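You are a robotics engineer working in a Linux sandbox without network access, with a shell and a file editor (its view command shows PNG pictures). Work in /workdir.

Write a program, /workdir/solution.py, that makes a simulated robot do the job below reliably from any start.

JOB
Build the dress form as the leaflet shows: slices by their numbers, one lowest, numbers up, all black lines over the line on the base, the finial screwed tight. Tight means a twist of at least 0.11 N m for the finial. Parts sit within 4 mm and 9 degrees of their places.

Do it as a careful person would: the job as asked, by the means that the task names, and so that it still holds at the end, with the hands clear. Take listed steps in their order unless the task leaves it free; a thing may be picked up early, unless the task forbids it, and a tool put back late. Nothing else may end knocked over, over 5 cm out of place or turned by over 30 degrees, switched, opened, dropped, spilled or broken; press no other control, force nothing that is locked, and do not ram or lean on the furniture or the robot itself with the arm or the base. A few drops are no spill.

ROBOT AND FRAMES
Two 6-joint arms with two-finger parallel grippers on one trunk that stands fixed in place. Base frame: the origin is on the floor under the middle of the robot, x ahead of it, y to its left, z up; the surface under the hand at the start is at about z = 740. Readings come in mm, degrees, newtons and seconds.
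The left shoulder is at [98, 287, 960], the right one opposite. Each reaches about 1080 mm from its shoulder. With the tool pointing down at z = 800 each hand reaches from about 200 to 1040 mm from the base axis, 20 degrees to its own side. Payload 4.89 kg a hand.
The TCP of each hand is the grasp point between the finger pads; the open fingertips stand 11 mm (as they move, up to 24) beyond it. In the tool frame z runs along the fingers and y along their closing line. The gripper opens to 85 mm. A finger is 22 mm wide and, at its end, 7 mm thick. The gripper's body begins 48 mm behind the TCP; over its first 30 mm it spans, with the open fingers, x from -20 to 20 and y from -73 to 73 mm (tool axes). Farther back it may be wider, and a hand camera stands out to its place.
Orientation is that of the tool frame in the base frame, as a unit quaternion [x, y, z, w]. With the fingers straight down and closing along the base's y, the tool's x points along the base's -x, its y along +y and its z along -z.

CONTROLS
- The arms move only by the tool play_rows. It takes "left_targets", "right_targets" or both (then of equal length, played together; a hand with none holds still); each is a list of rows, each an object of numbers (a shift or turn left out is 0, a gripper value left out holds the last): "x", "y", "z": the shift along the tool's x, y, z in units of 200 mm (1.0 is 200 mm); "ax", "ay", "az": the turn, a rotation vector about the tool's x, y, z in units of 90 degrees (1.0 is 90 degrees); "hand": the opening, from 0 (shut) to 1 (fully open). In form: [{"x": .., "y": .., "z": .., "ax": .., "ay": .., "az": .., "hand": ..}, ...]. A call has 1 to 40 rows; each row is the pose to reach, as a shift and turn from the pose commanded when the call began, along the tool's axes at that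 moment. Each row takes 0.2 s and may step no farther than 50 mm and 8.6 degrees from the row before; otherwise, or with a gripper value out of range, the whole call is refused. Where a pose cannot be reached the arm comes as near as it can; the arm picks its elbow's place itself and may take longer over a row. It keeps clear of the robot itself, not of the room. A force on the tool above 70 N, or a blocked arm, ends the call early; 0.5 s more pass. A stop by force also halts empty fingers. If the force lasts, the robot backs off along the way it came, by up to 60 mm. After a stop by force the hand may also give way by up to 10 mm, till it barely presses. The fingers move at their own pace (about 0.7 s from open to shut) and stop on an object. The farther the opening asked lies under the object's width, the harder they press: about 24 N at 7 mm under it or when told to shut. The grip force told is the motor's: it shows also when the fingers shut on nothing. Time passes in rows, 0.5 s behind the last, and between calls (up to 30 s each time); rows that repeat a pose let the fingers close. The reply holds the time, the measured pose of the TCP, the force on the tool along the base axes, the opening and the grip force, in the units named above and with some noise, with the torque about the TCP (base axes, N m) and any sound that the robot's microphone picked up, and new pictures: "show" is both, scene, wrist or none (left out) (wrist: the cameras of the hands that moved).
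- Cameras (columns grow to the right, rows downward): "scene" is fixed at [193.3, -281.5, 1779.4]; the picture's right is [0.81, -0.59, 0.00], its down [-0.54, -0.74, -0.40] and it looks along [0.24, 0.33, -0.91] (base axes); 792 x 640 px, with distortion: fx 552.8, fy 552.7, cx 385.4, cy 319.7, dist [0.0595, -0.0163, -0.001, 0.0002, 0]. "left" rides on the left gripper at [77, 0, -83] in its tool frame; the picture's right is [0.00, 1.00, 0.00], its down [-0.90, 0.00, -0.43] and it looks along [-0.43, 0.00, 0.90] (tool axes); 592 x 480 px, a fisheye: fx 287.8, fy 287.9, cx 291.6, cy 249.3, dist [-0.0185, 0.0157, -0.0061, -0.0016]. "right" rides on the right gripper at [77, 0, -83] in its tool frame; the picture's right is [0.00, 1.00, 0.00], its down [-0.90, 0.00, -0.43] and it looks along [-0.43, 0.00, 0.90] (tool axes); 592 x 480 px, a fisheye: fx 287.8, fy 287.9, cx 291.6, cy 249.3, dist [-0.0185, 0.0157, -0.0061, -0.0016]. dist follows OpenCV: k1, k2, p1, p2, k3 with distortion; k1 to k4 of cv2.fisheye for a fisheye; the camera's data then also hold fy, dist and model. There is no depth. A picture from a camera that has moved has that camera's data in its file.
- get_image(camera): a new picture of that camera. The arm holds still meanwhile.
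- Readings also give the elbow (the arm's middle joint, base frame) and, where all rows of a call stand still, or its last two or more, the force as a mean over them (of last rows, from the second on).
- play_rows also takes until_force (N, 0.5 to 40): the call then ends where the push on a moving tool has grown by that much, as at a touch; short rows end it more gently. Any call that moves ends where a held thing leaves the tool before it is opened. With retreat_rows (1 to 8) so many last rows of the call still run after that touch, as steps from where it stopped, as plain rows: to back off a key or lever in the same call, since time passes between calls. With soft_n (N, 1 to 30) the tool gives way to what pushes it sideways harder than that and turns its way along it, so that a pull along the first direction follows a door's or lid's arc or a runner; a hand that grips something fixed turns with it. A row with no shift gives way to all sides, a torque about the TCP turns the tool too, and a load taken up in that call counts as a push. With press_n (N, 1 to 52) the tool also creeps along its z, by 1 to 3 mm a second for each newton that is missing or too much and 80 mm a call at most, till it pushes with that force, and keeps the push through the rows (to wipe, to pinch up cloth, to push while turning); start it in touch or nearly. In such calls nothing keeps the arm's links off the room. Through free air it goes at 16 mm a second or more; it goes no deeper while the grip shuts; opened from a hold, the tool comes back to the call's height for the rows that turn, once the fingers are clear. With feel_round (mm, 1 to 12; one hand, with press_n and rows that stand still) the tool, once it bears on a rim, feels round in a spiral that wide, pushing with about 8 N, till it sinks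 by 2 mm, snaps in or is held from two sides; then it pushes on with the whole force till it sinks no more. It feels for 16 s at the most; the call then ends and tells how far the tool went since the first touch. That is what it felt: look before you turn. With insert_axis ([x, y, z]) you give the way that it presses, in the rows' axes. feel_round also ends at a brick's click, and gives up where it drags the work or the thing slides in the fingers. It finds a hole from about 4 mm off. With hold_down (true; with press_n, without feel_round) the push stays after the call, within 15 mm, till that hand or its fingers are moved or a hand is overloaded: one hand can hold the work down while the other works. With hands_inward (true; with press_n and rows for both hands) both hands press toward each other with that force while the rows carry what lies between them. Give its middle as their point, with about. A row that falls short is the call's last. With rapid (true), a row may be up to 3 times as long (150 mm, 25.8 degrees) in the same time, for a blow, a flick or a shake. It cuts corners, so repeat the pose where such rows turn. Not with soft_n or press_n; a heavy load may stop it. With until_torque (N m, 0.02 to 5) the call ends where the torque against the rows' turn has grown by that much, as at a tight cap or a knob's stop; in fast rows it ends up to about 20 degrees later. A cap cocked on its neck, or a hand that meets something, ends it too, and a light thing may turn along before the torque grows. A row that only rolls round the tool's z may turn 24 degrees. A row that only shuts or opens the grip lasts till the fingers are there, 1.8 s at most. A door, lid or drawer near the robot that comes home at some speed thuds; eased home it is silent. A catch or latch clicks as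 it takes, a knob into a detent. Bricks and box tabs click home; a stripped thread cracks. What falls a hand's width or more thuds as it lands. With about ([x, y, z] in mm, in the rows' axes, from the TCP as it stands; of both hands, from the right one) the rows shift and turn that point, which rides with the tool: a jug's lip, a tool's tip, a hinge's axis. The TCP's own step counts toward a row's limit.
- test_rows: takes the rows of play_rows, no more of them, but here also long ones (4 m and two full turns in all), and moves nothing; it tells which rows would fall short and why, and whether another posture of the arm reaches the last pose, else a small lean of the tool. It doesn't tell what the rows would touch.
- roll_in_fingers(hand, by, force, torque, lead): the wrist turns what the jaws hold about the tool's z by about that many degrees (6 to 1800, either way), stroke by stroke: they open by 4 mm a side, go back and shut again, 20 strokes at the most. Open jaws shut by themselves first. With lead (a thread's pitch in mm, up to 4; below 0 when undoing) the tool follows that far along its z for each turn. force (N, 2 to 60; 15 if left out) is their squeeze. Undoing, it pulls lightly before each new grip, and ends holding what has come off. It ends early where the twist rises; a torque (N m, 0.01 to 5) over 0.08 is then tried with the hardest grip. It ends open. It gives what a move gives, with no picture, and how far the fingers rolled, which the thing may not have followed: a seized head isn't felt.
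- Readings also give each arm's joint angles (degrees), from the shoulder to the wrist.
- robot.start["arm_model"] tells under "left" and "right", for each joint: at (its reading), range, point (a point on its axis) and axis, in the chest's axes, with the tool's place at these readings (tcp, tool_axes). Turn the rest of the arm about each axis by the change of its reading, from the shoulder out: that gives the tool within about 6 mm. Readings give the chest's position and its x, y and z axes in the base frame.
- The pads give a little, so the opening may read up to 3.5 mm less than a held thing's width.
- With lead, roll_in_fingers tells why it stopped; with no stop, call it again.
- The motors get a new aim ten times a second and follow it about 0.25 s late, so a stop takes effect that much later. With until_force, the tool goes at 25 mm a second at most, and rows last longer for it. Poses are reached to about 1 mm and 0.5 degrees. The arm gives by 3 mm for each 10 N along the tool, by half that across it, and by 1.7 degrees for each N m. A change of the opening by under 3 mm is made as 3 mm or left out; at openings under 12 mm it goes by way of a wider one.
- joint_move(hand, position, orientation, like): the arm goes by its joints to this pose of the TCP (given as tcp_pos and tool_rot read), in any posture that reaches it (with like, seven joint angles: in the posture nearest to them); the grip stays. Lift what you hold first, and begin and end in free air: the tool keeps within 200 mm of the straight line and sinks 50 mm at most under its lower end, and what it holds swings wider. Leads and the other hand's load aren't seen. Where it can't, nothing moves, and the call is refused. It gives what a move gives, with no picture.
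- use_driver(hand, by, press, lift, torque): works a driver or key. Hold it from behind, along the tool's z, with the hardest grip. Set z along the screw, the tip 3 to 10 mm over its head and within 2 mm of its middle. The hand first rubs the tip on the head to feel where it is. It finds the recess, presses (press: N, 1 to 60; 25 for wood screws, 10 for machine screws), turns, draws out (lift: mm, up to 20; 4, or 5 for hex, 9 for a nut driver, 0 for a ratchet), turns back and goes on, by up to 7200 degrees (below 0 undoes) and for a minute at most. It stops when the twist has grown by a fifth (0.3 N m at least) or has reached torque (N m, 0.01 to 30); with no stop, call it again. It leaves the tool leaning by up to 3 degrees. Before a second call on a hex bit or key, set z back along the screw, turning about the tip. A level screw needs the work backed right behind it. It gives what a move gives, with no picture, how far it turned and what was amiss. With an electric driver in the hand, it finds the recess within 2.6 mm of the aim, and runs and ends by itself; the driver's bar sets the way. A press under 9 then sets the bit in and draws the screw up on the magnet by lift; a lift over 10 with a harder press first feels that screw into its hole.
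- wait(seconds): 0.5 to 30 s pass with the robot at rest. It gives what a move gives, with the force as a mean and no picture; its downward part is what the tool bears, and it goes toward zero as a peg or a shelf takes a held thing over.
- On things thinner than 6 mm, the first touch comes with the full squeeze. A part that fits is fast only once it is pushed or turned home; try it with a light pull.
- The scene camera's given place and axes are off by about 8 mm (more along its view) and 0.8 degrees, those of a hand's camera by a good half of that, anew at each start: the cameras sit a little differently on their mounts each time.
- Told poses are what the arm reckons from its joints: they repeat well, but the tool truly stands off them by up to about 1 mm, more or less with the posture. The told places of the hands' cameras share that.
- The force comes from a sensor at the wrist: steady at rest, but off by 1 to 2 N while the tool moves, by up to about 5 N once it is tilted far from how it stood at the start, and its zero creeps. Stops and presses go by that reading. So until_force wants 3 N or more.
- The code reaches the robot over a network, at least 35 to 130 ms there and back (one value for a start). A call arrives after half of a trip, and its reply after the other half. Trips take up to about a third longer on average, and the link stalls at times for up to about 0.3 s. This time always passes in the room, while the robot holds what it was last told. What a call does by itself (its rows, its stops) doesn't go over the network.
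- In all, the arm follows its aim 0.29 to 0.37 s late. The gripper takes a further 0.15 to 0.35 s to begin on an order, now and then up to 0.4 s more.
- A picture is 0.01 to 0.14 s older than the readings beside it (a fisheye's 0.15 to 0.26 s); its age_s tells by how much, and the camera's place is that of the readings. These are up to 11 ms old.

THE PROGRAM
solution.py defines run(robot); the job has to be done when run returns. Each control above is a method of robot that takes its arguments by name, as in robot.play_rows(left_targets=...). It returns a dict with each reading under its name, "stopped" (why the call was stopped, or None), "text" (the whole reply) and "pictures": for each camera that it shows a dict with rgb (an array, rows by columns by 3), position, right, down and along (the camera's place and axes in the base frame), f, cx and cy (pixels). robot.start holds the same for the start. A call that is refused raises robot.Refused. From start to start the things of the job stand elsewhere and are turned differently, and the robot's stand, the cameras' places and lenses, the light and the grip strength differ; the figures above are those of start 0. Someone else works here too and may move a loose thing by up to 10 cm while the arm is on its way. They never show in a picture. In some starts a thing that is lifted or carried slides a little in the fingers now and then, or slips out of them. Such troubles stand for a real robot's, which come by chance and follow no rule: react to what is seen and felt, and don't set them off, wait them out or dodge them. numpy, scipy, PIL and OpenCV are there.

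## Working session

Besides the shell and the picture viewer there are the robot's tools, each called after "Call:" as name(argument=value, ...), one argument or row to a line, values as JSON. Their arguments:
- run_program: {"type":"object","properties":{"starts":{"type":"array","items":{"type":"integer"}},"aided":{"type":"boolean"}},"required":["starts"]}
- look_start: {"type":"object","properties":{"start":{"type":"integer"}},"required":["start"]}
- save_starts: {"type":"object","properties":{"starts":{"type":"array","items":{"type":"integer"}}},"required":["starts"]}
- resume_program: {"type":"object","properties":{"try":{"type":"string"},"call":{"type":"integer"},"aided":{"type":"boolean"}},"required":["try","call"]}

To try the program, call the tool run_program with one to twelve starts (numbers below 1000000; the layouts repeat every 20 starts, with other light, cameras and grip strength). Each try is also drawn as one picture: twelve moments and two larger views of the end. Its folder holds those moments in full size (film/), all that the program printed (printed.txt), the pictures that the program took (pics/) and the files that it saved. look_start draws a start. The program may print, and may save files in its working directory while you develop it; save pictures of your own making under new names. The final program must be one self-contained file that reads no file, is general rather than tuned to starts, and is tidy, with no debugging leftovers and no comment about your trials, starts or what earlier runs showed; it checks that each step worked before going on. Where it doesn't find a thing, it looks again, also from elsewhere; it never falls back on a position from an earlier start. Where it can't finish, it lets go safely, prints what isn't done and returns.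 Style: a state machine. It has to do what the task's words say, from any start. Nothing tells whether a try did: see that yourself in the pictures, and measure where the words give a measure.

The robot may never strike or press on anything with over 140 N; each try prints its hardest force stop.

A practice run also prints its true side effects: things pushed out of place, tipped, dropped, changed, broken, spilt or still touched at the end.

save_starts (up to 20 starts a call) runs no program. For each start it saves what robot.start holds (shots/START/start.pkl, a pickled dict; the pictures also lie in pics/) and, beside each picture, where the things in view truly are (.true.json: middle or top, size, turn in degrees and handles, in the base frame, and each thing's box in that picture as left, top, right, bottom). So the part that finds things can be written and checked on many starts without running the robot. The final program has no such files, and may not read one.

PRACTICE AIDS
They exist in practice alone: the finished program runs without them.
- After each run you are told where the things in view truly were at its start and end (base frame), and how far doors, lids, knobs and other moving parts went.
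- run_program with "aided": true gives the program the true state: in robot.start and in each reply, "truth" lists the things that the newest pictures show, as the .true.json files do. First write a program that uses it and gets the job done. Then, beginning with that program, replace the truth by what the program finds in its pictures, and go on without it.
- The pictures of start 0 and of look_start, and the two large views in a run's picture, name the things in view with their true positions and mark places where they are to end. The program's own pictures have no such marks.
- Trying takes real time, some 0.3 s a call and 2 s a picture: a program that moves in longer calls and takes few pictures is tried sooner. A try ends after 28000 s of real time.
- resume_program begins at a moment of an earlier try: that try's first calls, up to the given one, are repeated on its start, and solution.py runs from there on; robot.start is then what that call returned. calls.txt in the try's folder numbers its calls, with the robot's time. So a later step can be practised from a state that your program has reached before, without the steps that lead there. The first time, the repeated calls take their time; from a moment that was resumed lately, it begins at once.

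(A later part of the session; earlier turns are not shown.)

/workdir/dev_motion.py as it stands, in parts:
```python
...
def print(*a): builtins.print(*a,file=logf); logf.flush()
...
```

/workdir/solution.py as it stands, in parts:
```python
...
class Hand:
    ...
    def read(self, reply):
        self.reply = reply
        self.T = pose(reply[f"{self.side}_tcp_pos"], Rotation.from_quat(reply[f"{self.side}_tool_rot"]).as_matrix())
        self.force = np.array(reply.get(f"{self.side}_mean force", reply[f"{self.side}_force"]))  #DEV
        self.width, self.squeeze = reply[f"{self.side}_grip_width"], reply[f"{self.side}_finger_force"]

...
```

```bash
cd /workdir; cat src/33_plan.py src/36_finding.py
```

```text
# ----------------------------------------------------------------------------- the table from above

def best_views(views, point, count):
    """The pictures that show a place from nearest and most steeply."""
    around = point + np.array([[0, 0, 0], [15, 0, 0], [-15, 0, 0], [0, 15, 0], [0, -15, 0]])
    seeing = [view for view in views if view.sees(view.project(around)).all()]
    return sorted(seeing, key=lambda view: -(view.eye - point)[2] / np.linalg.norm(view.eye - point) ** 2.5)[:count]


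class Plan:
    """A map of the table from straight above, blended from several pictures."""

    def __init__(self, views, centre, half, step=1.0):
        self.grid, self.step = level_grid(centre, half, step), step
        total, weights = np.zeros(self.grid.shape, np.float32), np.zeros(self.grid.shape[:2], np.float32)
        for view in views:
            tones, valid = view.plan(self.grid)
            sight = np.float32(view.eye) - self.grid
            steep = sight[..., 2] / np.linalg.norm(sight, axis=2)
            inset = cv2.distanceTransform((valid & (steep > 0.55)).astype(np.uint8), cv2.DIST_L2, 3)
            weight = np.minimum(inset / (25 / step), 1) ** 2 * steep ** 12 * (300 / sight[..., 2]) ** 2
            total += tones * weight[..., None]
            weights += weight
        self.valid = weights > 1e-5
        self.tones = total / np.maximum(weights, 1e-9)[..., None]
        self.tones[~self.valid] = 5.0
        self.red, self.yellow = self.tones[..., 0] - self.tones[..., 1], self.tones[..., 1] - self.tones[..., 2]

    def blurred(self, image, size):
        return cv2.GaussianBlur(image, (0, 0), size / self.step)

    def disc(self, diameter):
        return cv2.getStructuringElement(cv2.MORPH_ELLIPSE, (int(diameter / self.step) | 1,) * 2)

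    def tinted(self, tint):
        if tint == "brown":
            return self.blurred(self.red - 0.55 * self.yellow, 1.5) > 0.085
        return (self.blurred(self.yellow, 1.5) > 0.52) & (self.blurred(self.red, 1.5) > 0.08)

    def blobs(self, mask, thinnest):
        """Middle, area and long direction of each patch of a mask."""
        mask = cv2.morphologyEx(mask.astype(np.uint8), cv2.MORPH_CLOSE, self.disc(7))
        outlines = cv2.findContours(mask, cv2.RETR_EXTERNAL, cv2.CHAIN_APPROX_SIMPLE)[0]
        mask = cv2.morphologyEx(cv2.drawContours(mask, outlines, -1, 1, -1), cv2.MORPH_OPEN, self.disc(thinnest))
        count, labels = cv2.connectedComponents(mask)
        for label in range(1, count):
            points = self.grid[labels == label].astype(float)
            longest = np.linalg.eigh(np.cov(points[:, :2].T))[1][:, 1]
            yield points.mean(0), len(points) * self.step ** 2, azimuth(longest)

    def peaks(self, score, least, apart):
        """Cells where a score is highest within its surroundings, best first."""
        score = np.where(cv2.erode(self.valid.astype(np.uint8), self.disc(20)) > 0, score, 0).astype(np.float32)
        cells = np.argwhere((score >= cv2.dilate(score, self.disc(2 * apart))) & (score > least))
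        return sorted(map(tuple, cells), key=lambda cell: -score[cell])

    def small_things(self):
        """Places where edges run in all directions, as round a small part and unlike along a rim."""
        dx, dy = (cv2.Sobel(self.tones, -1, *order) / (8 * self.step) for order in ((1, 0), (0, 1)))
        size = np.sqrt((dx * dx + dy * dy).sum(2, keepdims=True)) + 0.03
        xx, yy, xy = (self.blurred((product / size ** 2).sum(2), 7) for product in (dx * dx, dy * dy, dx * dy))
        weaker = (xx + yy) / 2 - np.hypot((xx - yy) / 2, xy)
        return [self.grid[cell].astype(float) for cell in self.peaks(weaker, 0.03, 20)]

    def bores(self):
        """Places where a dark hole shows in a light ring."""
        radius = np.linalg.norm(level_grid((0, 0, 0), 12, self.step), axis=2)
        hole, ring = np.float32(radius < 5.5), np.float32((radius > 8) & (radius < 11.5))
        blue = self.tones[..., 2]
        darker = [cv2.filter2D(blue, -1, half / half.sum() - hole / hole.sum())
                  for half in (np.triu(ring), np.tril(ring), np.triu(ring)[::-1], np.tril(ring)[::-1])]
        return [self.grid[cell].astype(float) for cell in self.peaks(np.min(darker, axis=0), 0.05, 15)]

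    def labels(self):
        """Poses at which the pattern on top of a slice shows: slot, white label and black line."""
        image = self.tones[..., 1:].mean(2)
        image -= self.blurred(image, 6)
        spots = level_grid((0, 0, 0), 27, self.step)
        kinds = list(product((1, 12), range(0, 360, 15)))
        best, choice = np.zeros_like(image), np.zeros(image.shape, int)
        for index, (number, yaw) in enumerate(kinds):
            x, y, (x0, x1, y0, y1) = spots @ heading(yaw), spots @ heading(yaw + 90), label_box(number)
            label = (x > x0) & (x < x1) & (y > y0) & (y < y1)
            digits = (np.abs(x - (x0 + x1) / 2) < 0.22 * (x1 - x0)) & (np.abs(y) < 0.7 * y1)
            slot = (np.abs(x) < SLOT_LENGTH / 2) & (np.abs(y) < SLOT_WIDTH / 2)
            line = (np.abs(x) < 1.5) & (y < -5) & (y > -y1 - 9)
            pattern = np.float32(0.5 * label - 0.6 * digits - 0.6 * slot - line)
            pattern = self.blurred(pattern, 0.9) - self.blurred(pattern, 6)
            score = cv2.filter2D(image, -1, pattern / np.linalg.norm(pattern))
            choice[score > best] = index
            best = np.maximum(best, score)
        best /= np.sqrt(cv2.filter2D(image ** 2, -1, np.float32(self.disc(44))) + 1.5 / self.step ** 2)
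        return [pose(self.grid[cell], turn(UP, kinds[choice[cell]][1])) for cell in self.peaks(best, 0.3, 20)]


# ----------------------------------------------------------------------------- finding parts

LEVEL = (8, 8, 0.01, 0.01, 0.01, 8)  # the spread of a fit in which a thing stays level and at its height
TINTS = {"ball": "brown", "column": "brown", "plate": "brown", "finial": "brown", "dish": "brass", "cap": "brass"}


def is_slice(name):
    return name.startswith("slice")


def is_keyed(name):
    return name == "plate" or is_slice(name)


def tilt(T):
    return angle_between(T[:3, 2], UP)


def is_level(T):
    return tilt(T) < 0.1


STROKES = {  # the digits' pen strokes in tenths of a millimetre, as x y pairs
    "0": [(0, 52, -22, 40, -31, 0, -22, -40, 0, -52, 22, -40, 31, 0, 22, 40, 0, 52)],
    "1": [(-30, 31, 5, 53, 5, -51), (-30, -51, 36, -51)],
    "2": [(-29, 32, -20, 48, 0, 53, 20, 47, 29, 28, 20, 6, -15, -23, -31, -51, 33, -51)],
    "3": [(-29, 34, -18, 49, 2, 53, 22, 46, 28, 28, 18, 9, -5, 3, 20, -4, 31, -25, 22, -45, 0, -51, -21, -46, -31, -32)],
    "4": [(21, -52, 21, 53, 12, 53, -38, -20, -38, -26, 40, -26)],
    "5": [(28, 51, -25, 51, -29, 0, 0, 11, 23, 4, 33, -20, 24, -44, 0, -52, -21, -47, -31, -34)],
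    "6": [(25, 39, 15, 50, 0, 52, -21, 40, -30, 0, -22, -39, 0, -50, 22, -42, 30, -20, 22, 1, 3, 8, -26, -7)],
    "7": [(-32, 51, 32, 51, 2, 0, -12, -52)],
    "8": [(0, 3, -22, 11, -28, 30, -19, 48, 0, 53, 19, 48, 28, 30, 22, 11, -23, -6, -31, -26, -22, -46, 0, -52, 22, -46,
           31, -26, 23, -6, 0, 3)],
    "9": [(-25, -39, -15, -50, 0, -52, 21, -40, 30, 0, 22, 39, 0, 50, -22, 42, -30, 20, -22, -1, -3, -8, 26, 7)],
    ".": [(0, -43, 0, -47)],
}


@lru_cache(maxsize=None)
def label_picture(number):
    """A number as it stands on its label, in cells of half a millimetre."""
    text = f"{number}." if number in (6, 9) else str(number)
    size, places = (0.73, (-35, 35)) if number > 9 else (1.0, (-23, 47) if "." in text else (0,))
    ink = np.zeros((160, 180), np.uint8)
    for sign, place in zip(text, places):
        lines = [np.int32(np.reshape(stroke, (-1, 2)) * [size, -size] + [90 + place, 80]) for stroke in STROKES[sign]]
        cv2.polylines(ink, lines, False, 255, int(21 * size))
    return -cv2.GaussianBlur(cv2.resize(np.float32(ink), (36, 32), interpolation=cv2.INTER_AREA), (0, 0), 1.1)


def read_label(number, T, views):
    """How well the label of a slice at this pose shows the number (a correlation)."""
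    x0, x1, y0, y1 = label_box(number)
    scale = (x1 - x0) / 17.25
    xs, ys = (x0 + x1) / 2 + (np.arange(32) - 15.5) * scale / 2, (13.5 - np.arange(28)) * scale / 2
    cells = apply(T, np.stack(np.broadcast_arrays(xs[None], ys[:, None], SLICE_HEIGHT), -1))
    seen = sum(np.exp(view.plan(cells)[0].mean(2)) for view in views)
    return float(cv2.matchTemplate(label_picture(number), np.float32(seen), cv2.TM_CCOEFF_NORMED).max())


def shows_number(name, T, view):
    """Whether a slice's own number is the one that reads best on its label."""
    readings = {f"slice {number}": read_label(number, T, [view]) for number in range(1, 13)}
    note('reads', round(readings[name], 2), round(max(v for k, v in readings.items() if k != name), 2))  #DEV
    return readings[name] > max(0.5, max(readings.values()) - 0.03)


def find_slices(plan, views, room, known):
    """Likely (score, name, pose) of each slice whose label shows in the plan."""
    faces = [Shape([(SLICE_HEIGHT - 0.1, 0.1), (SLICE_HEIGHT, 0.1)], SHAPES[name].marks) for name in ("slice 1", "slice 12")]
    choices = []
    for top in [top for top in plan.labels() if room.holds(top[:3, 3]) and not covered(top[:3, 3], known)][:26]:
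        near = best_views(views, top[:3, 3], 4)
        guesses = [shifted(T, (top[:3, 3] - apply(T, SLICE_HEIGHT * UP)) * (1, 1, 0))
                   for T in room.rests(SHAPES["slice 4"], top)]
        T, quality = max((fit(face, T, near, (3.5, 2, 1, 1), (5, 5, 5, 8, 8, 8)) for face, T in product(faces, guesses)),
                         key=lambda result: result[1])
        if quality < 0.2:
            continue
        readings = {number: read_label(number, T, near[:2]) for number in range(1, 13)}
        for number in sorted(readings, key=readings.get)[-3:]:
            if readings[number] > max(0.5, max(readings.values()) - 0.12):
                placed, quality = fit(SHAPES[f"slice {number}"], T, near, (2, 1, 1))
                if quality > 0.25:
                    choices.append((read_label(number, placed, near[:2]) + quality, f"slice {number}", placed))
    return choices


def ways_to_lie(name, direction):
    """Rotations in which a part may lie, each with a handicap for being unusual."""
    over = turn([1, 0, 0], 180)
    yaws = range(0, 360, 30)
    if is_slice(name):
        return [(turn(UP, yaw) @ over, 0.05) for yaw in yaws]
    ways = [(turn(UP, direction), 0.0)]
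    if name in ("dish", "column", "plate", "cap"):
        ways.append((turn(UP, direction) @ over, 0.08))
    if name in ("ball", "column", "neck", "finial"):
        side = {"ball": 72, "finial": 77}.get(name, 90)
        ways += [(turn(heading(yaw), side), 0.03) for yaw in yaws[:6 if name == "neck" else 12]]
    return ways


def fit_anyhow(name, spot, direction, views, room):
    """The score and pose of a part near a spot, however it lies."""
    shape = SHAPES[name]
    tries = [(*fit(shape, T, views[:3], (6, 3), (8, 8, 1, 4, 4, 10)), handicap)
             for R, handicap in ways_to_lie(name, direction) for T in room.rests(shape, pose(spot - R @ shape.middle, R))]
    tries = [(*refit(name, T, views, room), handicap) for T, _, handicap in sorted(tries, key=lambda t: t[2] - t[1])[:4]]
    return max(((quality - handicap - 0.04 * max(0, abs(room.height_over(shape, T)) - 2), T)
                for T, quality, handicap in tries), key=lambda result: result[0])


def levelled(shape, T, room):
    """The pose in which a shape comes to rest when it is put upright over the same place."""
    middle, R = apply(T, shape.middle), swing(T[:3, 2], UP) @ T[:3, :3]
    return room.rests(shape, pose(middle - R @ shape.middle, R))[0]


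def refit(name, T, views, room, reaches=(3, 2, 1, 1)):
    """Fit a loose part anew from about its pose; where it can lie level and nearly does, it is taken as level."""
    shape = SHAPES[name]
    T, quality = fit(shape, T, views, reaches, (8, 8, 3, 5, 5, 8))
    level = levelled(shape, T, room)
    if tilt(T) < 12 and is_level(level):
        level, level_quality = fit(shape, level, views, (3, 2, 1, 1), LEVEL)
        if level_quality > quality * (0.6 if tilt(T) < 4 else 0.85):
            return pose(level[:3, 3], turn(UP, azimuth(level[:, 0]))), level_quality
    return T, quality


def has_gone(name, view, room):
    """Whether a picture shows a loose part's place plainly, and the part isn't there."""
    shape, T = SHAPES[name], room.loose[name]
    middle = apply(T, shape.middle)
    sight = np.linspace(middle, view.eye, 40)[2:]
    if (np.linalg.norm(view.eye - middle) > 280 or unit(view.eye - middle)[2] < 0.6
            or view.sees(view.project(apply(T, shape.wall))).mean() < 0.95 or room.clearance(sight, 12.0, [name]) < 0):
        return False
    note('  nb', name, round(fit(shape, T, [view], (3, 2, 1), (2, 2, 1, 2, 2, 2))[1], 2))  #DEV
    return fit(shape, T, [view], (3, 2, 1), (2, 2, 1, 2, 2, 2))[1] < 0.14


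def covered(point, things):
    """Whether a place of the table lies under or at the edge of one of these (shape, pose) pairs."""
    column = point + np.arange(-20, 30, 4)[:, None] * UP
    return any(shape.distance(apply(inverse(T), column)).min() < 6 for shape, T in things)


def find_parts(names, views, room, centre, half):
    """Look for the named parts in an area of the table; returns the poses of those found."""
    plan = Plan(views, (*centre[:2], room.table + 17), half)
    known, found = room.things(without=names), {}

    def take(choices):
        for _, name, T in sorted(choices, key=lambda choice: -choice[0]):
            middle = apply(T, SHAPES[name].middle)
            if name not in found and not covered(middle, known):
                known.append((SHAPES[name], T))
                if name in names:
                    found[name] = refit(name, T, best_views(views, middle, 5), room)[0]

    def tried(name, spot, direction=0):
        near = best_views(views, spot, 5)
        if near and name not in found and room.holds(spot) and not covered(spot, known):
            score, T = fit_anyhow(name, spot, direction, near, room)
            note('try', name, spot, round(score, 2), round(tilt(T)))  #DEV
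            if score > 0.25:
                yield score, name, T

    def unexplained(spots, count):
        return [spot for spot in spots if room.holds(spot) and not covered(spot, known)][:count]

    if any(map(is_slice, names)):
        take(find_slices(plan, views, room, known))
    for tint in ("brown", "brass"):
        take([choice for spot, area, direction in plan.blobs(plan.tinted(tint), 13) for name in names
              if TINTS.get(name) == tint and 0.35 < area / SHAPES[name].footprint < 1.8
              for choice in tried(name, spot, direction)])
    if "neck" in names:
        take([choice for spot in unexplained(plan.bores(), 5) for choice in tried("neck", spot)])
    if len(names) - len(found) <= 3:
        take([choice for spot in unexplained(plan.small_things(), 6) for name in names
              for direction in ((0, 45, 90, 135) if name == "plate" else (0,)) for choice in tried(name, spot, direction)])
    return found
```

```bash
cd /workdir; cat > lint.py <<'E'
import ast,sys,builtins,re,symtable
src=open(sys.argv[1]).read(); tree=ast.parse(src); top=symtable.symtable(src,'s','exec')
defined={s.get_name() for s in top.get_symbols() if s.is_assigned() or s.is_imported() or s.is_namespace()}
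used=set()
def walk(t):
    for s in t.get_symbols():
        if s.is_global() and s.is_referenced(): used.add(s.get_name())
        if t.get_type()=='function' and s.is_local() and not s.is_referenced() and s.get_name() not in('_','self','.0') and not any(s.get_name() in [x.get_name() for x in c.get_symbols()] for c in t.get_children()): print('unused local',t.get_name(),s.get_name())
    for c in t.get_children(): walk(c)
walk(top); used|={s.get_name() for s in top.get_symbols() if s.is_referenced()}
print('undefined',sorted(used-defined-set(dir(builtins)))); print('unused',sorted(defined-used))
attrs={n.attr for n in ast.walk(tree) if isinstance(n,ast.Attribute) and isinstance(n.ctx,ast.Load)}
own={n.attr for n in ast.walk(tree) if isinstance(n,ast.Attribute) and isinstance(n.ctx,ast.Store)}|{f.name for c in ast.walk(tree) if isinstance(c,ast.ClassDef) for f in c.body if isinstance(f,ast.FunctionDef)}
print('unused attrs',sorted(a for a in own-attrs if not a.startswith('__')))
print('unknown self attrs',sorted({n.attr for n in ast.walk(tree) if isinstance(n,ast.Attribute) and isinstance(n.value,ast.Name) and n.value.id in('self','hand','room','holder','view','shape')}-own))
print('long',[i+1 for i,l in enumerate(src.split('\n')) if len(l)>120 and not l.endswith('#DEV')])
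E
python3 lint.py solution.py
```

```text
unused local shared_spots along_columns
unused local shared_spots along_rows
unused local circle_mark z
unused local circle_mark facing
unused local circle_mark step
unused local box_mark shade
unused local box_mark facing
unused local box_mark start
unused local edges eye
unused local best_views around
unused local bores hole
unused local bores blue
unused local find_base disc
unused local find_base rim
unused local find_line middle
unused local find_mat grey
unused local find_mat spots
unused local raised_spots sift
unused local label_picture place
unused local read_label y0
unused local read_label y1
unused local shows_number T
unused local shows_number view
unused local find_slices known
unused local ways_to_lie side
unused local fit_anyhow spot
unused local fit_anyhow views
unused local find_parts tried
unused local rests outward
unused local prism spacing
unused local prism rim
unused local steps A
unused local steps B
unused local steps pace
unused local path pace
unused local threading_room hold
unused local threading_room seat
unused local rated_seats hand
unused local rated_seats hold
unused local lookouts back
unused local search shift
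unused local see_rod members
unused local see_rod ahead
undefined []
unused ['_t0', 'chain', 'os', 'run', 'slice_shape']
unused attrs []
unknown self attrs []
long [641, 674, 717, 723, 755, 756, 831, 908, 912, 1126, 1324, 1384, 1447, 1477, 1660, 2033, 2043, 2051, 2055, 2057]
```

Call:
run_program(
  starts=[2,3,4,7,8,9,14,16,18,0,5,6],
  aided=true,
)

```text
start 2: the program ran to its end; ended at 1288 s after 642 calls; force stops 0; side effects: none; picture: runs/013_start2/film.png
truly, at the start (base frame, mm): dress form base middle [437.0, -11.0, 875.0], turned -89.0 degrees; stem ball middle [453.0, -228.0, 762.0], turned 115.0 degrees; pin dish middle [446.0, 261.0, 754.0], turned 140.0 degrees; stem column middle [363.0, 177.0, 765.0], turned -85.0 degrees; hip plate middle [449.0, -140.0, 752.0], turned -55.0 degrees; body slice middle [415.0, -432.0, 753.0], turned 79.0 degrees; body slice middle [271.0, 271.0, 754.0], turned -87.0 degrees; body slice middle [286.0, -152.0, 754.0], turned -154.0 degrees; body slice middle [372.0, 406.0, 754.0], turned 90.0 degrees; body slice middle [407.0, 110.0, 751.0], turned 45.0 degrees; body slice middle [272.0, -380.0, 754.0], turned -168.0 degrees; body slice middle [274.0, 402.0, 754.0], turned -111.0 degrees; body slice middle [361.0, -279.0, 754.0], turned -95.0 degrees; body slice middle [344.0, 269.0, 754.0], turned -92.0 degrees; body slice middle [282.0, -282.0, 754.0], turned -86.0 degrees; body slice middle [470.0, 375.0, 754.0], turned 148.0 degrees
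truly, at the end (base frame, mm): dress form base middle [437.0, -12.0, 875.0], turned -89.0 degrees; stem ball middle [437.0, -12.0, 774.0], turned 102.0 degrees; pin dish middle [437.0, -12.0, 794.0], turned -164.0 degrees; stem column middle [437.0, -11.0, 808.0], turned -20.0 degrees; hip plate middle [437.0, -12.0, 830.0], turned -88.0 degrees; body slice middle [439.0, -12.0, 841.0], turned -89.0 degrees; body slice middle [439.0, -11.0, 853.0], turned -88.0 degrees; body slice middle [439.0, -12.0, 864.0], turned -89.0 degrees; body slice middle [438.0, -12.0, 876.0], turned -88.0 degrees; body slice middle [437.0, -11.0, 888.0], turned -89.0 degrees; body slice middle [436.0, -12.0, 900.0], turned -88.0 degrees; body slice middle [436.0, -12.0, 912.0], turned -89.0 degrees; body slice middle [433.0, -12.0, 924.0], turned -88.0 degrees; body slice middle [433.0, -12.0, 936.0], turned -89.0 degrees; body slice middle [434.0, -12.0, 948.0], turned -89.0 degrees; body slice middle [436.0, -12.0, 960.0], turned -89.0 degrees
The dress form is built.

start 3: the program ran to its end; ended at 1212 s after 595 calls; force stops 0; side effects: none; picture: runs/013_start3/film.png
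truly, at the start (base frame, mm): dress form base middle [489.0, -95.0, 875.0], turned -87.0 degrees; stem ball middle [354.0, -285.0, 762.0], turned -91.0 degrees; pin dish middle [465.0, 175.0, 754.0], turned -68.0 degrees; stem column middle [384.0, 1.0, 761.0], turned 29.0 degrees; hip plate middle [466.0, -275.0, 752.0], turned 75.0 degrees; body slice middle [399.0, -477.0, 754.0], turned 33.0 degrees; body slice middle [280.0, 157.0, 754.0], turned -81.0 degrees; body slice middle [273.0, -262.0, 754.0], turned 121.0 degrees; body slice middle [340.0, 315.0, 752.0], turned -178.0 degrees; body slice middle [435.0, 95.0, 754.0], turned -177.0 degrees; body slice middle [286.0, -490.0, 754.0], turned -84.0 degrees; body slice middle [269.0, 256.0, 754.0], turned -84.0 degrees; body slice middle [367.0, -362.0, 754.0], turned 168.0 degrees; body slice middle [352.0, 163.0, 754.0], turned -87.0 degrees; body slice middle [277.0, -390.0, 754.0], turned -84.0 degrees; body slice middle [440.0, 267.0, 754.0], turned -33.0 degrees
truly, at the end (base frame, mm): dress form base middle [489.0, -95.0, 875.0], turned -87.0 degrees; stem ball middle [489.0, -95.0, 774.0], turned -95.0 degrees; pin dish middle [489.0, -94.0, 794.0], turned -67.0 degrees; stem column middle [489.0, -94.0, 808.0], turned 96.0 degrees; hip plate middle [489.0, -95.0, 830.0], turned 93.0 degrees; body slice middle [492.0, -95.0, 841.0], turned -87.0 degrees; body slice middle [491.0, -95.0, 853.0], turned -87.0 degrees; body slice middle [491.0, -95.0, 864.0], turned -88.0 degrees; body slice middle [491.0, -95.0, 876.0], turned -87.0 degrees; body slice middle [489.0, -95.0, 888.0], turned -88.0 degrees; body slice middle [489.0, -95.0, 900.0], turned -87.0 degrees; body slice middle [488.0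, -95.0, 912.0], turned -87.0 degrees; body slice middle [486.0, -95.0, 924.0], turned -87.0 degrees; body slice middle [486.0, -95.0, 936.0], turned -88.0 degrees; body slice middle [485.0, -95.0, 948.0], turned -87.0 degrees; body slice middle [488.0, -95.0, 960.0], turned -87.0 degrees
The dress form is built.

start 4: the program ran to its end; ended at 1371 s after 658 calls; force stops 0; side effects: none; picture: runs/013_start4/film.png
truly, at the start (base frame, mm): dress form base middle [464.0, -147.0, 875.0], turned -15.0 degrees; stem ball middle [443.0, -568.0, 762.0], turned 35.0 degrees; pin dish middle [503.0, 117.0, 754.0], turned -138.0 degrees; stem column middle [524.0, 11.0, 765.0], turned -15.0 degrees; hip plate middle [482.0, -316.0, 752.0], turned 4.0 degrees; body slice middle [356.0, -566.0, 754.0], turned -142.0 degrees; body slice middle [279.0, 115.0, 754.0], turned -86.0 degrees; body slice middle [246.0, -300.0, 754.0], turned 110.0 degrees; body slice middle [357.0, 215.0, 754.0], turned -98.0 degrees; body slice middle [435.0, 15.0, 754.0], turned -94.0 degrees; body slice middle [256.0, -514.0, 754.0], turned -167.0 degrees; body slice middle [277.0, 243.0, 754.0], turned -171.0 degrees; body slice middle [397.0, -454.0, 754.0], turned 158.0 degrees; body slice middle [387.0, 111.0, 754.0], turned -72.0 degrees; body slice middle [269.0, -421.0, 754.0], turned 95.0 degrees; body slice middle [487.0, 265.0, 753.0], turned -39.0 degrees
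truly, at the end (base frame, mm): dress form base middle [464.0, -147.0, 875.0], turned -15.0 degrees; stem ball middle [464.0, -148.0, 774.0], turned -50.0 degrees; pin dish middle [464.0, -148.0, 794.0], turned -94.0 degrees; stem column middle [464.0, -147.0, 808.0], turned -7.0 degrees; hip plate middle [464.0, -148.0, 830.0], turned -16.0 degrees; body slice middle [465.0, -145.0, 841.0], turned -15.0 degrees; body slice middle [465.0, -145.0, 853.0], turned -15.0 degrees; body slice middle [465.0, -145.0, 864.0], turned -15.0 degrees; body slice middle [465.0, -146.0, 876.0], turned -15.0 degrees; body slice middle [464.0, -148.0, 888.0], turned -15.0 degrees; body slice middle [464.0, -148.0, 900.0], turned -15.0 degrees; body slice middle [464.0, -148.0, 912.0], turned -15.0 degrees; body slice middle [464.0, -151.0, 924.0], turned -15.0 degrees; body slice middle [463.0, -151.0, 936.0], turned -15.0 degrees; body slice middle [463.0, -151.0, 948.0], turned -15.0 degrees; body slice middle [464.0, -148.0, 960.0], turned -15.0 degrees
The dress form is built.

start 7: the program ran to its end; ended at 1430 s after 755 calls; force stops 0; side effects: none; picture: runs/013_start7/film.png
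truly, at the start (base frame, mm): dress form base middle [577.0, -3.0, 875.0], turned -128.0 degrees; stem ball middle [476.0, -188.0, 762.0], turned -78.0 degrees; pin dish middle [626.0, 294.0, 754.0], turned 116.0 degrees; stem column middle [453.0, 191.0, 765.0], turned 102.0 degrees; hip plate middle [659.0, -239.0, 751.0], turned 64.0 degrees; body slice middle [456.0, -369.0, 754.0], turned -89.0 degrees; body slice middle [381.0, 267.0, 754.0], turned -87.0 degrees; body slice middle [380.0, -129.0, 754.0], turned -51.0 degrees; body slice middle [461.0, 397.0, 754.0], turned -36.0 degrees; body slice middle [574.0, 155.0, 754.0], turned 159.0 degrees; body slice middle [352.0, -421.0, 752.0], turned -125.0 degrees; body slice middle [352.0, 366.0, 754.0], turned -65.0 degrees; body slice middle [491.0, -274.0, 754.0], turned -100.0 degrees; body slice middle [454.0, 265.0, 754.0], turned -92.0 degrees; body slice middle [373.0, -267.0, 754.0], turned -88.0 degrees; body slice middle [537.0, 364.0, 754.0], turned -92.0 degrees
truly, at the end (base frame, mm): dress form base middle [578.0, -3.0, 875.0], turned -128.0 degrees; pin dish middle [577.0, -3.0, 794.0], turned 34.0 degrees; stem column middle [578.0, -3.0, 808.0], turned 99.0 degrees; hip plate middle [577.0, -3.0, 830.0], turned 54.0 degrees; body slice middle [579.0, -4.0, 841.0], turned -128.0 degrees; body slice middle [579.0, -4.0, 853.0], turned -128.0 degrees; body slice middle [579.0, -4.0, 864.0], turned -127.0 degrees; body slice middle [579.0, -4.0, 876.0], turned -128.0 degrees; body slice middle [578.0, -3.0, 888.0], turned -129.0 degrees; body slice middle [577.0, -3.0, 900.0], turned -128.0 degrees; body slice middle [576.0, -3.0, 912.0], turned -128.0 degrees; body slice middle [575.0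, -1.0, 924.0], turned -128.0 degrees; body slice middle [575.0, 0.0, 936.0], turned -127.0 degrees; body slice middle [575.0, -1.0, 948.0], turned -127.0 degrees; body slice middle [577.0, -3.0, 960.0], turned -128.0 degrees; body slice middle [578.0, -3.0, 972.0], turned -128.0 degrees
The dress form is built.

start 8: the program ran to its end; ended at 1315 s after 633 calls; force stops 0; side effects: none; picture: runs/013_start8/film.png
truly, at the start (base frame, mm): dress form base middle [466.0, -74.0, 875.0], turned 176.0 degrees; stem ball middle [448.0, -432.0, 762.0], turned -67.0 degrees; pin dish middle [469.0, 214.0, 754.0], turned 16.0 degrees; stem column middle [363.0, 133.0, 765.0], turned -9.0 degrees; hip plate middle [409.0, -211.0, 752.0], turned -95.0 degrees; body slice middle [347.0, -450.0, 754.0], turned -45.0 degrees; body slice middle [260.0, 232.0, 754.0], turned 104.0 degrees; body slice middle [282.0, -212.0, 754.0], turned -112.0 degrees; body slice middle [374.0, 314.0, 754.0], turned -102.0 degrees; body slice middle [439.0, 109.0, 754.0], turned -98.0 degrees; body slice middle [245.0, -444.0, 754.0], turned -155.0 degrees; body slice middle [311.0, 371.0, 752.0], turned 72.0 degrees; body slice middle [330.0, -313.0, 754.0], turned -94.0 degrees; body slice middle [356.0, 221.0, 754.0], turned 109.0 degrees; body slice middle [240.0, -330.0, 754.0], turned 73.0 degrees; body slice middle [527.0, 337.0, 754.0], turned 161.0 degrees
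truly, at the end (base frame, mm): dress form base middle [466.0, -75.0, 875.0], turned 177.0 degrees; pin dish middle [467.0, -74.0, 794.0], turned 61.0 degrees; stem column middle [467.0, -75.0, 808.0], turned 87.0 degrees; hip plate middle [466.0, -75.0, 830.0], turned 176.0 degrees; body slice middle [466.0, -77.0, 841.0], turned 177.0 degrees; body slice middle [466.0, -77.0, 853.0], turned 177.0 degrees; body slice middle [466.0, -77.0, 864.0], turned 177.0 degrees; body slice middle [466.0, -76.0, 876.0], turned 177.0 degrees; body slice middle [467.0, -75.0, 888.0], turned 177.0 degrees; body slice middle [467.0, -75.0, 900.0], turned 177.0 degrees; body slice middle [467.0, -74.0, 912.0], turned 177.0 degrees; body slice middle [467.0, -72.0, 924.0], turned 177.0 degrees; body slice middle [467.0, -72.0, 936.0], turned 177.0 degrees; body slice middle [467.0, -72.0, 948.0], turned 177.0 degrees; body slice middle [466.0, -74.0, 960.0], turned 177.0 degrees; body slice middle [466.0, -76.0, 972.0], turned 176.0 degrees
The dress form is built.

start 9: the program ran to its end; ended at 1669 s after 948 calls; force stops 0; side effects: none; picture: runs/013_start9/film.png
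truly, at the start (base frame, mm): dress form base middle [670.0, -77.0, 875.0], turned 91.0 degrees; stem ball middle [574.0, -195.0, 762.0], turned 57.0 degrees; pin dish middle [738.0, 285.0, 754.0], turned 27.0 degrees; stem column middle [570.0, 79.0, 765.0], turned 177.0 degrees; hip plate middle [644.0, -271.0, 752.0], turned 17.0 degrees; body slice middle [580.0, -449.0, 754.0], turned -105.0 degrees; body slice middle [475.0, 206.0, 754.0], turned -81.0 degrees; body slice middle [480.0, -240.0, 754.0], turned -95.0 degrees; body slice middle [575.0, 369.0, 753.0], turned -71.0 degrees; body slice middle [632.0, 132.0, 754.0], turned -156.0 degrees; body slice middle [483.0, -484.0, 754.0], turned -12.0 degrees; body slice middle [460.0, 320.0, 754.0], turned 79.0 degrees; body slice middle [554.0, -339.0, 754.0], turned -96.0 degrees; body slice middle [547.0, 213.0, 754.0], turned -86.0 degrees; body slice middle [466.0, -418.0, 754.0], turned -178.0 degrees; body slice middle [674.0, 373.0, 754.0], turned -16.0 degrees
truly, at the end (base frame, mm): dress form base middle [670.0, -77.0, 875.0], turned 91.0 degrees; stem ball middle [670.0, -78.0, 774.0], turned -59.0 degrees; pin dish middle [670.0, -77.0, 794.0], turned 58.0 degrees; stem column middle [670.0, -77.0, 808.0], turned -100.0 degrees; hip plate middle [670.0, -77.0, 830.0], turned 92.0 degrees; body slice middle [668.0, -77.0, 841.0], turned 90.0 degrees; body slice middle [668.0, -77.0, 853.0], turned 91.0 degrees; body slice middle [668.0, -77.0, 864.0], turned 91.0 degrees; body slice middle [669.0, -77.0, 876.0], turned 91.0 degrees; body slice middle [670.0, -77.0, 888.0], turned 91.0 degrees; body slice middle [670.0, -77.0, 900.0], turned 91.0 degrees; body slice middle [671.0, -77.0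, 912.0], turned 90.0 degrees; body slice middle [673.0, -77.0, 924.0], turned 91.0 degrees; body slice middle [674.0, -77.0, 936.0], turned 91.0 degrees; body slice middle [674.0, -77.0, 948.0], turned 91.0 degrees; body slice middle [671.0, -77.0, 960.0], turned 90.0 degrees
Not done: finial

start 14: the program ran to its end; ended at 1370 s after 665 calls; force stops 0; side effects: none; picture: runs/013_start14/film.png
truly, at the start (base frame, mm): dress form base middle [693.0, 12.0, 875.0], turned -99.0 degrees; stem ball middle [608.0, -119.0, 757.0], turned -151.0 degrees; pin dish middle [697.0, 269.0, 754.0], turned -2.0 degrees; stem column middle [579.0, 207.0, 765.0], turned -86.0 degrees; hip plate middle [624.0, -220.0, 752.0], turned -24.0 degrees; body slice middle [617.0, -434.0, 753.0], turned 74.0 degrees; body slice middle [508.0, 283.0, 754.0], turned 57.0 degrees; body slice middle [494.0, -181.0, 754.0], turned 82.0 degrees; body slice middle [623.0, 365.0, 754.0], turned -65.0 degrees; body slice middle [677.0, 141.0, 754.0], turned -155.0 degrees; body slice middle [494.0, -400.0, 754.0], turned 16.0 degrees; body slice middle [497.0, 394.0, 754.0], turned -6.0 degrees; body slice middle [603.0, -341.0, 754.0], turned -10.0 degrees; body slice middle [594.0, 274.0, 754.0], turned -93.0 degrees; body slice middle [521.0, -288.0, 754.0], turned -84.0 degrees; body slice middle [735.0, 407.0, 754.0], turned 32.0 degrees
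truly, at the end (base frame, mm): dress form base middle [693.0, 12.0, 875.0], turned -100.0 degrees; stem ball middle [694.0, 11.0, 774.0], turned 125.0 degrees; pin dish middle [694.0, 12.0, 794.0], turned 31.0 degrees; stem column middle [693.0, 12.0, 808.0], turned -105.0 degrees; hip plate middle [693.0, 12.0, 830.0], turned -100.0 degrees; body slice middle [695.0, 11.0, 841.0], turned -100.0 degrees; body slice middle [696.0, 11.0, 853.0], turned -100.0 degrees; body slice middle [695.0, 11.0, 864.0], turned -100.0 degrees; body slice middle [695.0, 12.0, 876.0], turned -100.0 degrees; body slice middle [693.0, 12.0, 888.0], turned -100.0 degrees; body slice middle [692.0, 12.0, 900.0], turned -99.0 degrees; body slice middle [692.0, 12.0, 912.0], turned -100.0 degrees; body slice middle [690.0, 12.0, 924.0], turned -100.0 degrees; body slice middle [689.0, 12.0, 936.0], turned -99.0 degrees; body slice middle [689.0, 12.0, 948.0], turned -100.0 degrees; body slice middle [692.0, 12.0, 960.0], turned -100.0 degrees
The dress form is built.

start 16: the program ran to its end; ended at 1624 s after 831 calls; force stops 0; side effects: none; picture: runs/013_start16/film.png
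truly, at the start (base frame, mm): dress form base middle [536.0, -52.0, 875.0], turned 112.0 degrees; stem ball middle [422.0, -183.0, 762.0], turned 39.0 degrees; pin dish middle [476.0, 211.0, 754.0], turned -101.0 degrees; stem column middle [534.0, 148.0, 765.0], turned 14.0 degrees; hip plate middle [516.0, -185.0, 752.0], turned -124.0 degrees; body slice middle [422.0, -485.0, 751.0], turned -38.0 degrees; body slice middle [322.0, 231.0, 754.0], turned -93.0 degrees; body slice middle [307.0, -215.0, 754.0], turned 126.0 degrees; body slice middle [412.0, 320.0, 754.0], turned -105.0 degrees; body slice middle [451.0, 102.0, 754.0], turned -43.0 degrees; body slice middle [307.0, -485.0, 750.0], turned -175.0 degrees; body slice middle [331.0, 331.0, 754.0], turned -96.0 degrees; body slice middle [402.0, -325.0, 754.0], turned -96.0 degrees; body slice middle [394.0, 222.0, 754.0], turned -99.0 degrees; body slice middle [323.0, -325.0, 754.0], turned -87.0 degrees; body slice middle [488.0, 311.0, 754.0], turned -99.0 degrees
truly, at the end (base frame, mm): dress form base middle [536.0, -53.0, 875.0], turned 105.0 degrees; stem ball middle [535.0, -53.0, 774.0], turned -97.0 degrees; pin dish middle [536.0, -54.0, 794.0], turned -106.0 degrees; stem column middle [536.0, -54.0, 808.0], turned 103.0 degrees; hip plate middle [536.0, -53.0, 830.0], turned -76.0 degrees; body slice middle [534.0, -54.0, 841.0], turned 105.0 degrees; body slice middle [533.0, -54.0, 853.0], turned 105.0 degrees; body slice middle [534.0, -54.0, 864.0], turned 105.0 degrees; body slice middle [535.0, -54.0, 876.0], turned 105.0 degrees; body slice middle [536.0, -53.0, 888.0], turned 105.0 degrees; body slice middle [536.0, -53.0, 900.0], turned 105.0 degrees; body slice middle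 [537.0, -53.0, 912.0], turned 105.0 degrees; body slice middle [539.0, -52.0, 924.0], turned 105.0 degrees; body slice middle [539.0, -52.0, 936.0], turned 105.0 degrees; body slice middle [539.0, -52.0, 948.0], turned 105.0 degrees; body slice middle [537.0, -53.0, 960.0], turned 105.0 degrees
The dress form is built.

start 18: the program ran to its end; ended at 907 s after 553 calls; force stops 0; side effects: none; picture: runs/013_start18/film.png
truly, at the start (base frame, mm): dress form base middle [436.0, -52.0, 875.0], turned -94.0 degrees; stem ball middle [356.0, -225.0, 762.0], turned -94.0 degrees; pin dish middle [434.0, 210.0, 754.0], turned -101.0 degrees; stem column middle [518.0, 167.0, 765.0], turned 148.0 degrees; hip plate middle [442.0, -191.0, 752.0], turned -100.0 degrees; body slice middle [396.0, -479.0, 752.0], turned -153.0 degrees; body slice middle [265.0, 249.0, 754.0], turned 90.0 degrees; body slice middle [279.0, -225.0, 754.0], turned -96.0 degrees; body slice middle [370.0, 319.0, 754.0], turned -106.0 degrees; body slice middle [415.0, 71.0, 754.0], turned 175.0 degrees; body slice middle [285.0, -456.0, 754.0], turned -122.0 degrees; body slice middle [289.0, 351.0, 754.0], turned 89.0 degrees; body slice middle [353.0, -324.0, 754.0], turned -96.0 degrees; body slice middle [352.0, 221.0, 754.0], turned -99.0 degrees; body slice middle [273.0, -325.0, 754.0], turned -87.0 degrees; body slice middle [488.0, 342.0, 754.0], turned -70.0 degrees
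truly, at the end (base frame, mm): dress form base middle [437.0, -52.0, 875.0], turned -94.0 degrees; pin dish middle [437.0, -52.0, 794.0], turned -98.0 degrees; stem column middle [437.0, -52.0, 808.0], turned 138.0 degrees; hip plate middle [437.0, -52.0, 830.0], turned -94.0 degrees; body slice middle [439.0, -52.0, 841.0], turned -95.0 degrees; body slice middle [439.0, -52.0, 853.0], turned -95.0 degrees; body slice middle [439.0, -52.0, 864.0], turned -95.0 degrees; body slice middle [438.0, -52.0, 876.0], turned -94.0 degrees; body slice middle [437.0, -51.0, 888.0], turned -95.0 degrees; body slice middle [436.0, -52.0, 900.0], turned -95.0 degrees; body slice middle [436.0, -51.0, 912.0], turned -95.0 degrees; body slice middle [433.0, -51.0, 924.0], turned -95.0 degrees; body slice middle [433.0, -51.0, 936.0], turned -95.0 degrees; body slice middle [195.0, -347.0, 746.0], turned -68.0 degrees; body slice middle [488.0, 342.0, 754.0], turned -70.0 degrees; body slice middle [317.0, 87.0, 754.0], turned 174.0 degrees
Not done: slice 10, slice 11, slice 12, neck, cap, finial

start 0: the simulator could not run this start; take another

start 5: the program ran to its end; ended at 2363 s after 1504 calls; force stops 0; side effects: none; picture: runs/013_start5/film.png
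truly, at the start (base frame, mm): dress form base middle [432.0, -73.0, 875.0], turned 69.0 degrees; stem ball middle [370.0, -247.0, 762.0], turned -95.0 degrees; pin dish middle [426.0, 226.0, 754.0], turned -93.0 degrees; stem column middle [497.0, 180.0, 765.0], turned 50.0 degrees; hip plate middle [463.0, -245.0, 752.0], turned -124.0 degrees; body slice middle [370.0, -447.0, 754.0], turned -89.0 degrees; body slice middle [270.0, 225.0, 754.0], turned -85.0 degrees; body slice middle [263.0, -247.0, 754.0], turned 105.0 degrees; body slice middle [327.0, 344.0, 754.0], turned 95.0 degrees; body slice middle [490.0, 94.0, 754.0], turned -161.0 degrees; body slice middle [277.0, -478.0, 754.0], turned -83.0 degrees; body slice middle [232.0, 346.0, 754.0], turned 89.0 degrees; body slice middle [370.0, -322.0, 754.0], turned 58.0 degrees; body slice middle [343.0, 226.0, 754.0], turned -91.0 degrees; body slice middle [286.0, -347.0, 754.0], turned -88.0 degrees; body slice middle [473.0, 326.0, 754.0], turned 166.0 degrees
truly, at the end (base frame, mm): dress form base middle [430.0, -74.0, 875.0], turned 70.0 degrees; stem ball middle [431.0, -74.0, 774.0], turned -46.0 degrees; pin dish middle [431.0, -75.0, 794.0], turned -97.0 degrees; hip plate middle [430.0, -75.0, 830.0], turned 71.0 degrees; body slice middle [428.0, -74.0, 841.0], turned 71.0 degrees; body slice middle [428.0, -73.0, 853.0], turned 68.0 degrees; body slice middle [428.0, -73.0, 865.0], turned 69.0 degrees; body slice middle [375.0, -97.0, 756.0], turned 167.0 degrees; body slice middle [490.0, 94.0, 754.0], turned -161.0 degrees; body slice middle [277.0, -478.0, 754.0], turned -83.0 degrees; body slice middle [232.0, 346.0, 754.0], turned 89.0 degrees; body slice middle [370.0,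 -322.0, 754.0], turned 58.0 degrees; body slice middle [343.0, 226.0, 754.0], turned -91.0 degrees; body slice middle [286.0, -347.0, 754.0], turned -88.0 degrees; body slice middle [473.0, 326.0, 754.0], turned 166.0 degrees; body slice middle [244.0, 125.0, 754.0], turned -122.0 degrees
Not done: slice 4, slice 5, slice 6, slice 7, slice 8, slice 9, slice 10, slice 11, slice 12, neck, cap, finial

start 6: the program ran to its end; ended at 1480 s after 718 calls; force stops 0; side effects: none; picture: runs/013_start6/film.png
truly, at the start (base frame, mm): dress form base middle [716.0, -65.0, 875.0], turned 56.0 degrees; stem ball middle [743.0, -212.0, 762.0], turned 21.0 degrees; pin dish middle [821.0, 227.0, 754.0], turned -30.0 degrees; stem column middle [634.0, 103.0, 765.0], turned -105.0 degrees; hip plate middle [715.0, -273.0, 752.0], turned 178.0 degrees; body slice middle [644.0, -447.0, 754.0], turned -90.0 degrees; body slice middle [565.0, 241.0, 754.0], turned -105.0 degrees; body slice middle [571.0, -245.0, 754.0], turned -97.0 degrees; body slice middle [654.0, 362.0, 754.0], turned -145.0 degrees; body slice middle [730.0, 122.0, 754.0], turned -96.0 degrees; body slice middle [541.0, -471.0, 754.0], turned -65.0 degrees; body slice middle [577.0, 326.0, 754.0], turned -91.0 degrees; body slice middle [655.0, -362.0, 754.0], turned -3.0 degrees; body slice middle [650.0, 224.0, 754.0], turned -93.0 degrees; body slice middle [562.0, -345.0, 754.0], turned -89.0 degrees; body slice middle [750.0, 328.0, 754.0], turned -121.0 degrees
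truly, at the end (base frame, mm): dress form base middle [716.0, -65.0, 875.0], turned 56.0 degrees; stem ball middle [716.0, -65.0, 774.0], turned 20.0 degrees; pin dish middle [715.0, -64.0, 794.0], turned -32.0 degrees; stem column middle [716.0, -65.0, 808.0], turned -180.0 degrees; hip plate middle [716.0, -65.0, 830.0], turned -122.0 degrees; body slice middle [714.0, -63.0, 841.0], turned 56.0 degrees; body slice middle [714.0, -63.0, 853.0], turned 55.0 degrees; body slice middle [714.0, -64.0, 864.0], turned 56.0 degrees; body slice middle [715.0, -64.0, 876.0], turned 56.0 degrees; body slice middle [716.0, -65.0, 888.0], turned 55.0 degrees; body slice middle [716.0, -65.0, 900.0], turned 55.0 degrees; body slice middle [717.0, -65.0, 912.0], turned 55.0 degrees; body slice middle [718.0, -66.0, 924.0], turned 56.0 degrees; body slice middle [719.0, -67.0, 936.0], turned 56.0 degrees; body slice middle [719.0, -67.0, 948.0], turned 56.0 degrees; body slice middle [717.0, -65.0, 960.0], turned 55.0 degrees
The dress form is built.
```

```bash
cd /workdir; cat seq.py; for s in 2 3 4 7 8 9 14 16 6; do echo "--- $s"; grep -E "^holder|^twist|^finial (at|seen)" runs/013_start$s/log.txt | cut -c1-330 | head -12; done
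```

```text
import sys,re
# compact state sequence of a run: seq.py run [from part]
AB=dict(plan='',approach='a',grip='g',align='A',thread='T',lower='L',release='R',set_down='SD',search='SEARCH',inspect='INSP',recover='RECOV',find_form='FORM')
for run in sys.argv[1:]:
    out=[];last=None
    for l in open(f'/workdir/runs/{run}/log.txt'):
        if l.startswith('=='):
            m=re.match(r'== (.*) (\w+) ([\d.]+) cpu',l); n,s=m[1].replace('slice ',''),m[2]
            if n!=last: out.append(f'| {n}:'); last=n
            out.append(AB.get(s,s))
        elif l.startswith('BLOCKED'): out.append('b'+l.split()[-1][:3])
        elif l.startswith('CAUGHT'): out.append('c'+l.split()[-1][:3])
        elif l.startswith('TROUBLE'): out.append('!'+('left' if 'left the tool' in l else l[8:30].strip())+'!')
        elif l.startswith('moved'): out.append('mv('+l[6:].strip().replace('slice ','')+')')
    s=' '.join(x for x in out if x).replace('a g A T L R','ok').replace('a g SD','re').replace('a g A T b269 L R','okb').replace('a g A T b268 L R','okb').replace('a g A T b270 L R','okb')
    print(run,s,'\n')
--- 2
holder -59.99999999999999 59.999999999999986 True [0.42 0.71 0.31]
finial at 268.9681878705221
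twist [ 437.5   -11.   1040.9   -13.45 -178.81   -0.  ] 38.4 clock: 1148.6 | fingers rolled: 720.0 | strokes: 6
twist [ 437.    -10.8  1033.8   -12.75 -178.97    1.08] 38.4 clock: 1202.7 | fingers rolled: 720.0 | strokes: 6
twist [ 437.4   -11.   1035.8    -8.79 -179.21    0.36] 38.4 clock: 1265.1 | fingers rolled: 669.0 | strokes: 7 | stopped: the twist at the wrist rose to the torque asked for
finial seen [ 0.24 -0.57  0.69 -0.   -0.    0.  ] 0.52 True
--- 3
holder -75.00000000000003 59.999999999999986 True [0.34 0.53 0.41]
finial at 268.79712180436314
twist [ 489.4   -95.1  1040.3    11.34  179.64    1.44] 38.3 clock: 1069.2 | fingers rolled: 720.0 | strokes: 6
twist [ 489.2   -94.9  1036.     11.47  178.83    0.18] 38.0 clock: 1122.8 | fingers rolled: 720.0 | strokes: 6
twist [ 489.3   -95.   1036.8     2.34  179.75    0.72] 38.3 clock: 1184.0 | fingers rolled: 677.0 | strokes: 7 | stopped: the twist at the wrist rose to the torque asked for
finial seen [ 0.8  -1.03  0.66 -0.    0.   -0.  ] 0.49 True
--- 4
holder -75.00000000000003 59.999999999999986 True [0.97 0.46 0.11]
finial at 268.53016019401906
twist [ 463.6  -147.4  1040.6     7.73 -179.6    -0.9 ] 38.4 clock: 1226.2 | fingers rolled: 720.0 | strokes: 6
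twist [ 463.5  -147.3  1035.6     7.02 -179.75   -0.72] 38.4 clock: 1280.4 | fingers rolled: 720.0 | strokes: 6
twist [ 464.5  -147.3  1037.4    10.4  -179.01   -0.54] 38.4 clock: 1341.5 | fingers rolled: 682.0 | strokes: 7 | stopped: the twist at the wrist rose to the torque asked for
finial seen [ 0.37  0.37  2.15 -0.    0.   -0.  ] 0.53 True
--- 7
holder -59.99999999999999 59.999999999999986 True [-0.17 -0.03  0.31]
finial at 267.961062263394
twist [ 577.9    -3.1  1040.7    12.01  178.91   -0.54] 38.1 clock: 1292.0 | fingers rolled: 720.0 | strokes: 6
twist [ 577.3    -3.   1035.9   -12.19 -178.89   -1.08] 38.1 clock: 1345.7 | fingers rolled: 720.0 | strokes: 6
twist [ 577.1    -2.7  1035.4   -12.4  -179.34    0.72] 38.1 clock: 1407.2 | fingers rolled: 677.0 | strokes: 7 | stopped: the twist at the wrist rose to the torque asked for
finial seen [-0.78 -0.45  1.41 -0.   -0.    0.  ] 0.52 True
--- 8
holder -75.00000000000003 59.999999999999986 True [0.83 0.39 0.61]
finial at 271.6181771023166
twist [ 465.8   -74.4  1042.8    -6.46 -179.31    0.54] 38.8 clock: 1171.5 | fingers rolled: 720.0 | strokes: 6
twist [ 466.    -74.8  1036.5    -6.47 -179.65   -1.44] 38.4 clock: 1224.7 | fingers rolled: 720.0 | strokes: 6
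twist [ 465.6   -74.6  1036.4     0.54 -179.54    1.44] 38.4 clock: 1285.5 | fingers rolled: 678.0 | strokes: 7 | stopped: the twist at the wrist rose to the torque asked for
finial seen [ 0.35 -0.62  2.41  0.   -0.   -0.  ] 0.5 True
--- 9
holder -59.99999999999999 59.999999999999986 True [0.27 0.51 0.01]
holder -59.99999999999999 59.999999999999986 True [ 0.77 -0.09  0.41]
holder -59.99999999999999 59.999999999999986 True [0.27 0.81 0.11]
holder -59.99999999999999 59.999999999999986 True [-0.13  0.51  0.11]
holder -59.99999999999999 59.999999999999986 True [0.07 0.31 0.21]
holder -59.99999999999999 59.999999999999986 True [ 0.37 -0.49  0.31]
--- 14
holder 59.99999999999999 59.999999999999986 True [-0.53  0.56  0.21]
finial at 269.5279617710708
twist [ 693.8    11.8  1041.1    -0.72  179.77   -0.54] 38.4 clock: 1215.8 | fingers rolled: 720.0 | strokes: 6
twist [ 693.     12.1  1035.      1.08 -179.53    1.8 ] 38.4 clock: 1271.4 | fingers rolled: 720.0 | strokes: 6
twist [ 692.1    11.7  1036.9    11.66 -179.05   -0.72] 38.4 clock: 1333.2 | fingers rolled: 710.0 | strokes: 7 | stopped: the twist at the wrist rose to the torque asked for
finial seen [-0.12 -0.56  0.81 -0.    0.   -0.  ] 0.5 True
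--- 16
holder -59.99999999999999 59.999999999999986 True [-0.3   0.23 -0.09]
holder -59.99999999999999 59.999999999999986 True [ 0.3  -0.07 -0.09]
holder -59.99999999999999 59.999999999999986 True [ 0.1   0.23 -0.09]
holder -59.99999999999999 59.999999999999986 True [0.4  0.13 0.11]
holder -59.99999999999999 59.999999999999986 True [ 0.7   0.13 -0.29]
holder -59.99999999999999 59.999999999999986 True [ 0.6  -0.47  0.01]
finial at 268.2912655912459
twist [ 536.7   -52.7  1039.3   -11.87 -179.49   -0.  ] 38.5 clock: 1492.3 | hardest press of base, trunk or arm so far: 83 N | stops so far: 16 | fingers rolled: 720.0 | strokes: 6
twist [ 536.7   -53.3  1034.7    10.78  179.33    1.62] 38.0 clock: 1547.2 | hardest press of base, trunk or arm so far: 83 N | stops so far: 16 | fingers rolled: 720.0 | strokes: 6
twist [ 535.5   -53.6  1035.7   -17.55 -178.22    0.54] 38.5 clock: 1609.8 | hardest press of base, trunk or arm so far: 83 N | stops so far: 16 | fingers rolled: 676.0 | strokes: 7 | stopped: the twist at the wrist rose to the torque asked for
finial seen [-2.09 -0.6   2.1   0.01  0.   -0.  ] 0.51 True
--- 6
holder -59.99999999999999 59.999999999999986 True [0.07 0.04 0.81]
finial at 268.2602303617125
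twist [ 715.4   -65.2  1039.3    -6.11 -179.44    0.9 ] 38.4 clock: 1328.4 | fingers rolled: 720.0 | strokes: 6
twist [ 715.2   -64.   1036.7     6.66  179.75   -1.8 ] 38.4 clock: 1382.7 | fingers rolled: 720.0 | strokes: 6
twist [ 714.7   -64.5  1035.3     3.23  179.4     0.72] 38.4 clock: 1444.2 | fingers rolled: 671.0 | strokes: 7 | stopped: the twist at the wrist rose to the torque asked for
finial seen [ 0.05 -0.32  2.16  0.    0.   -0.  ] 0.45 True
```

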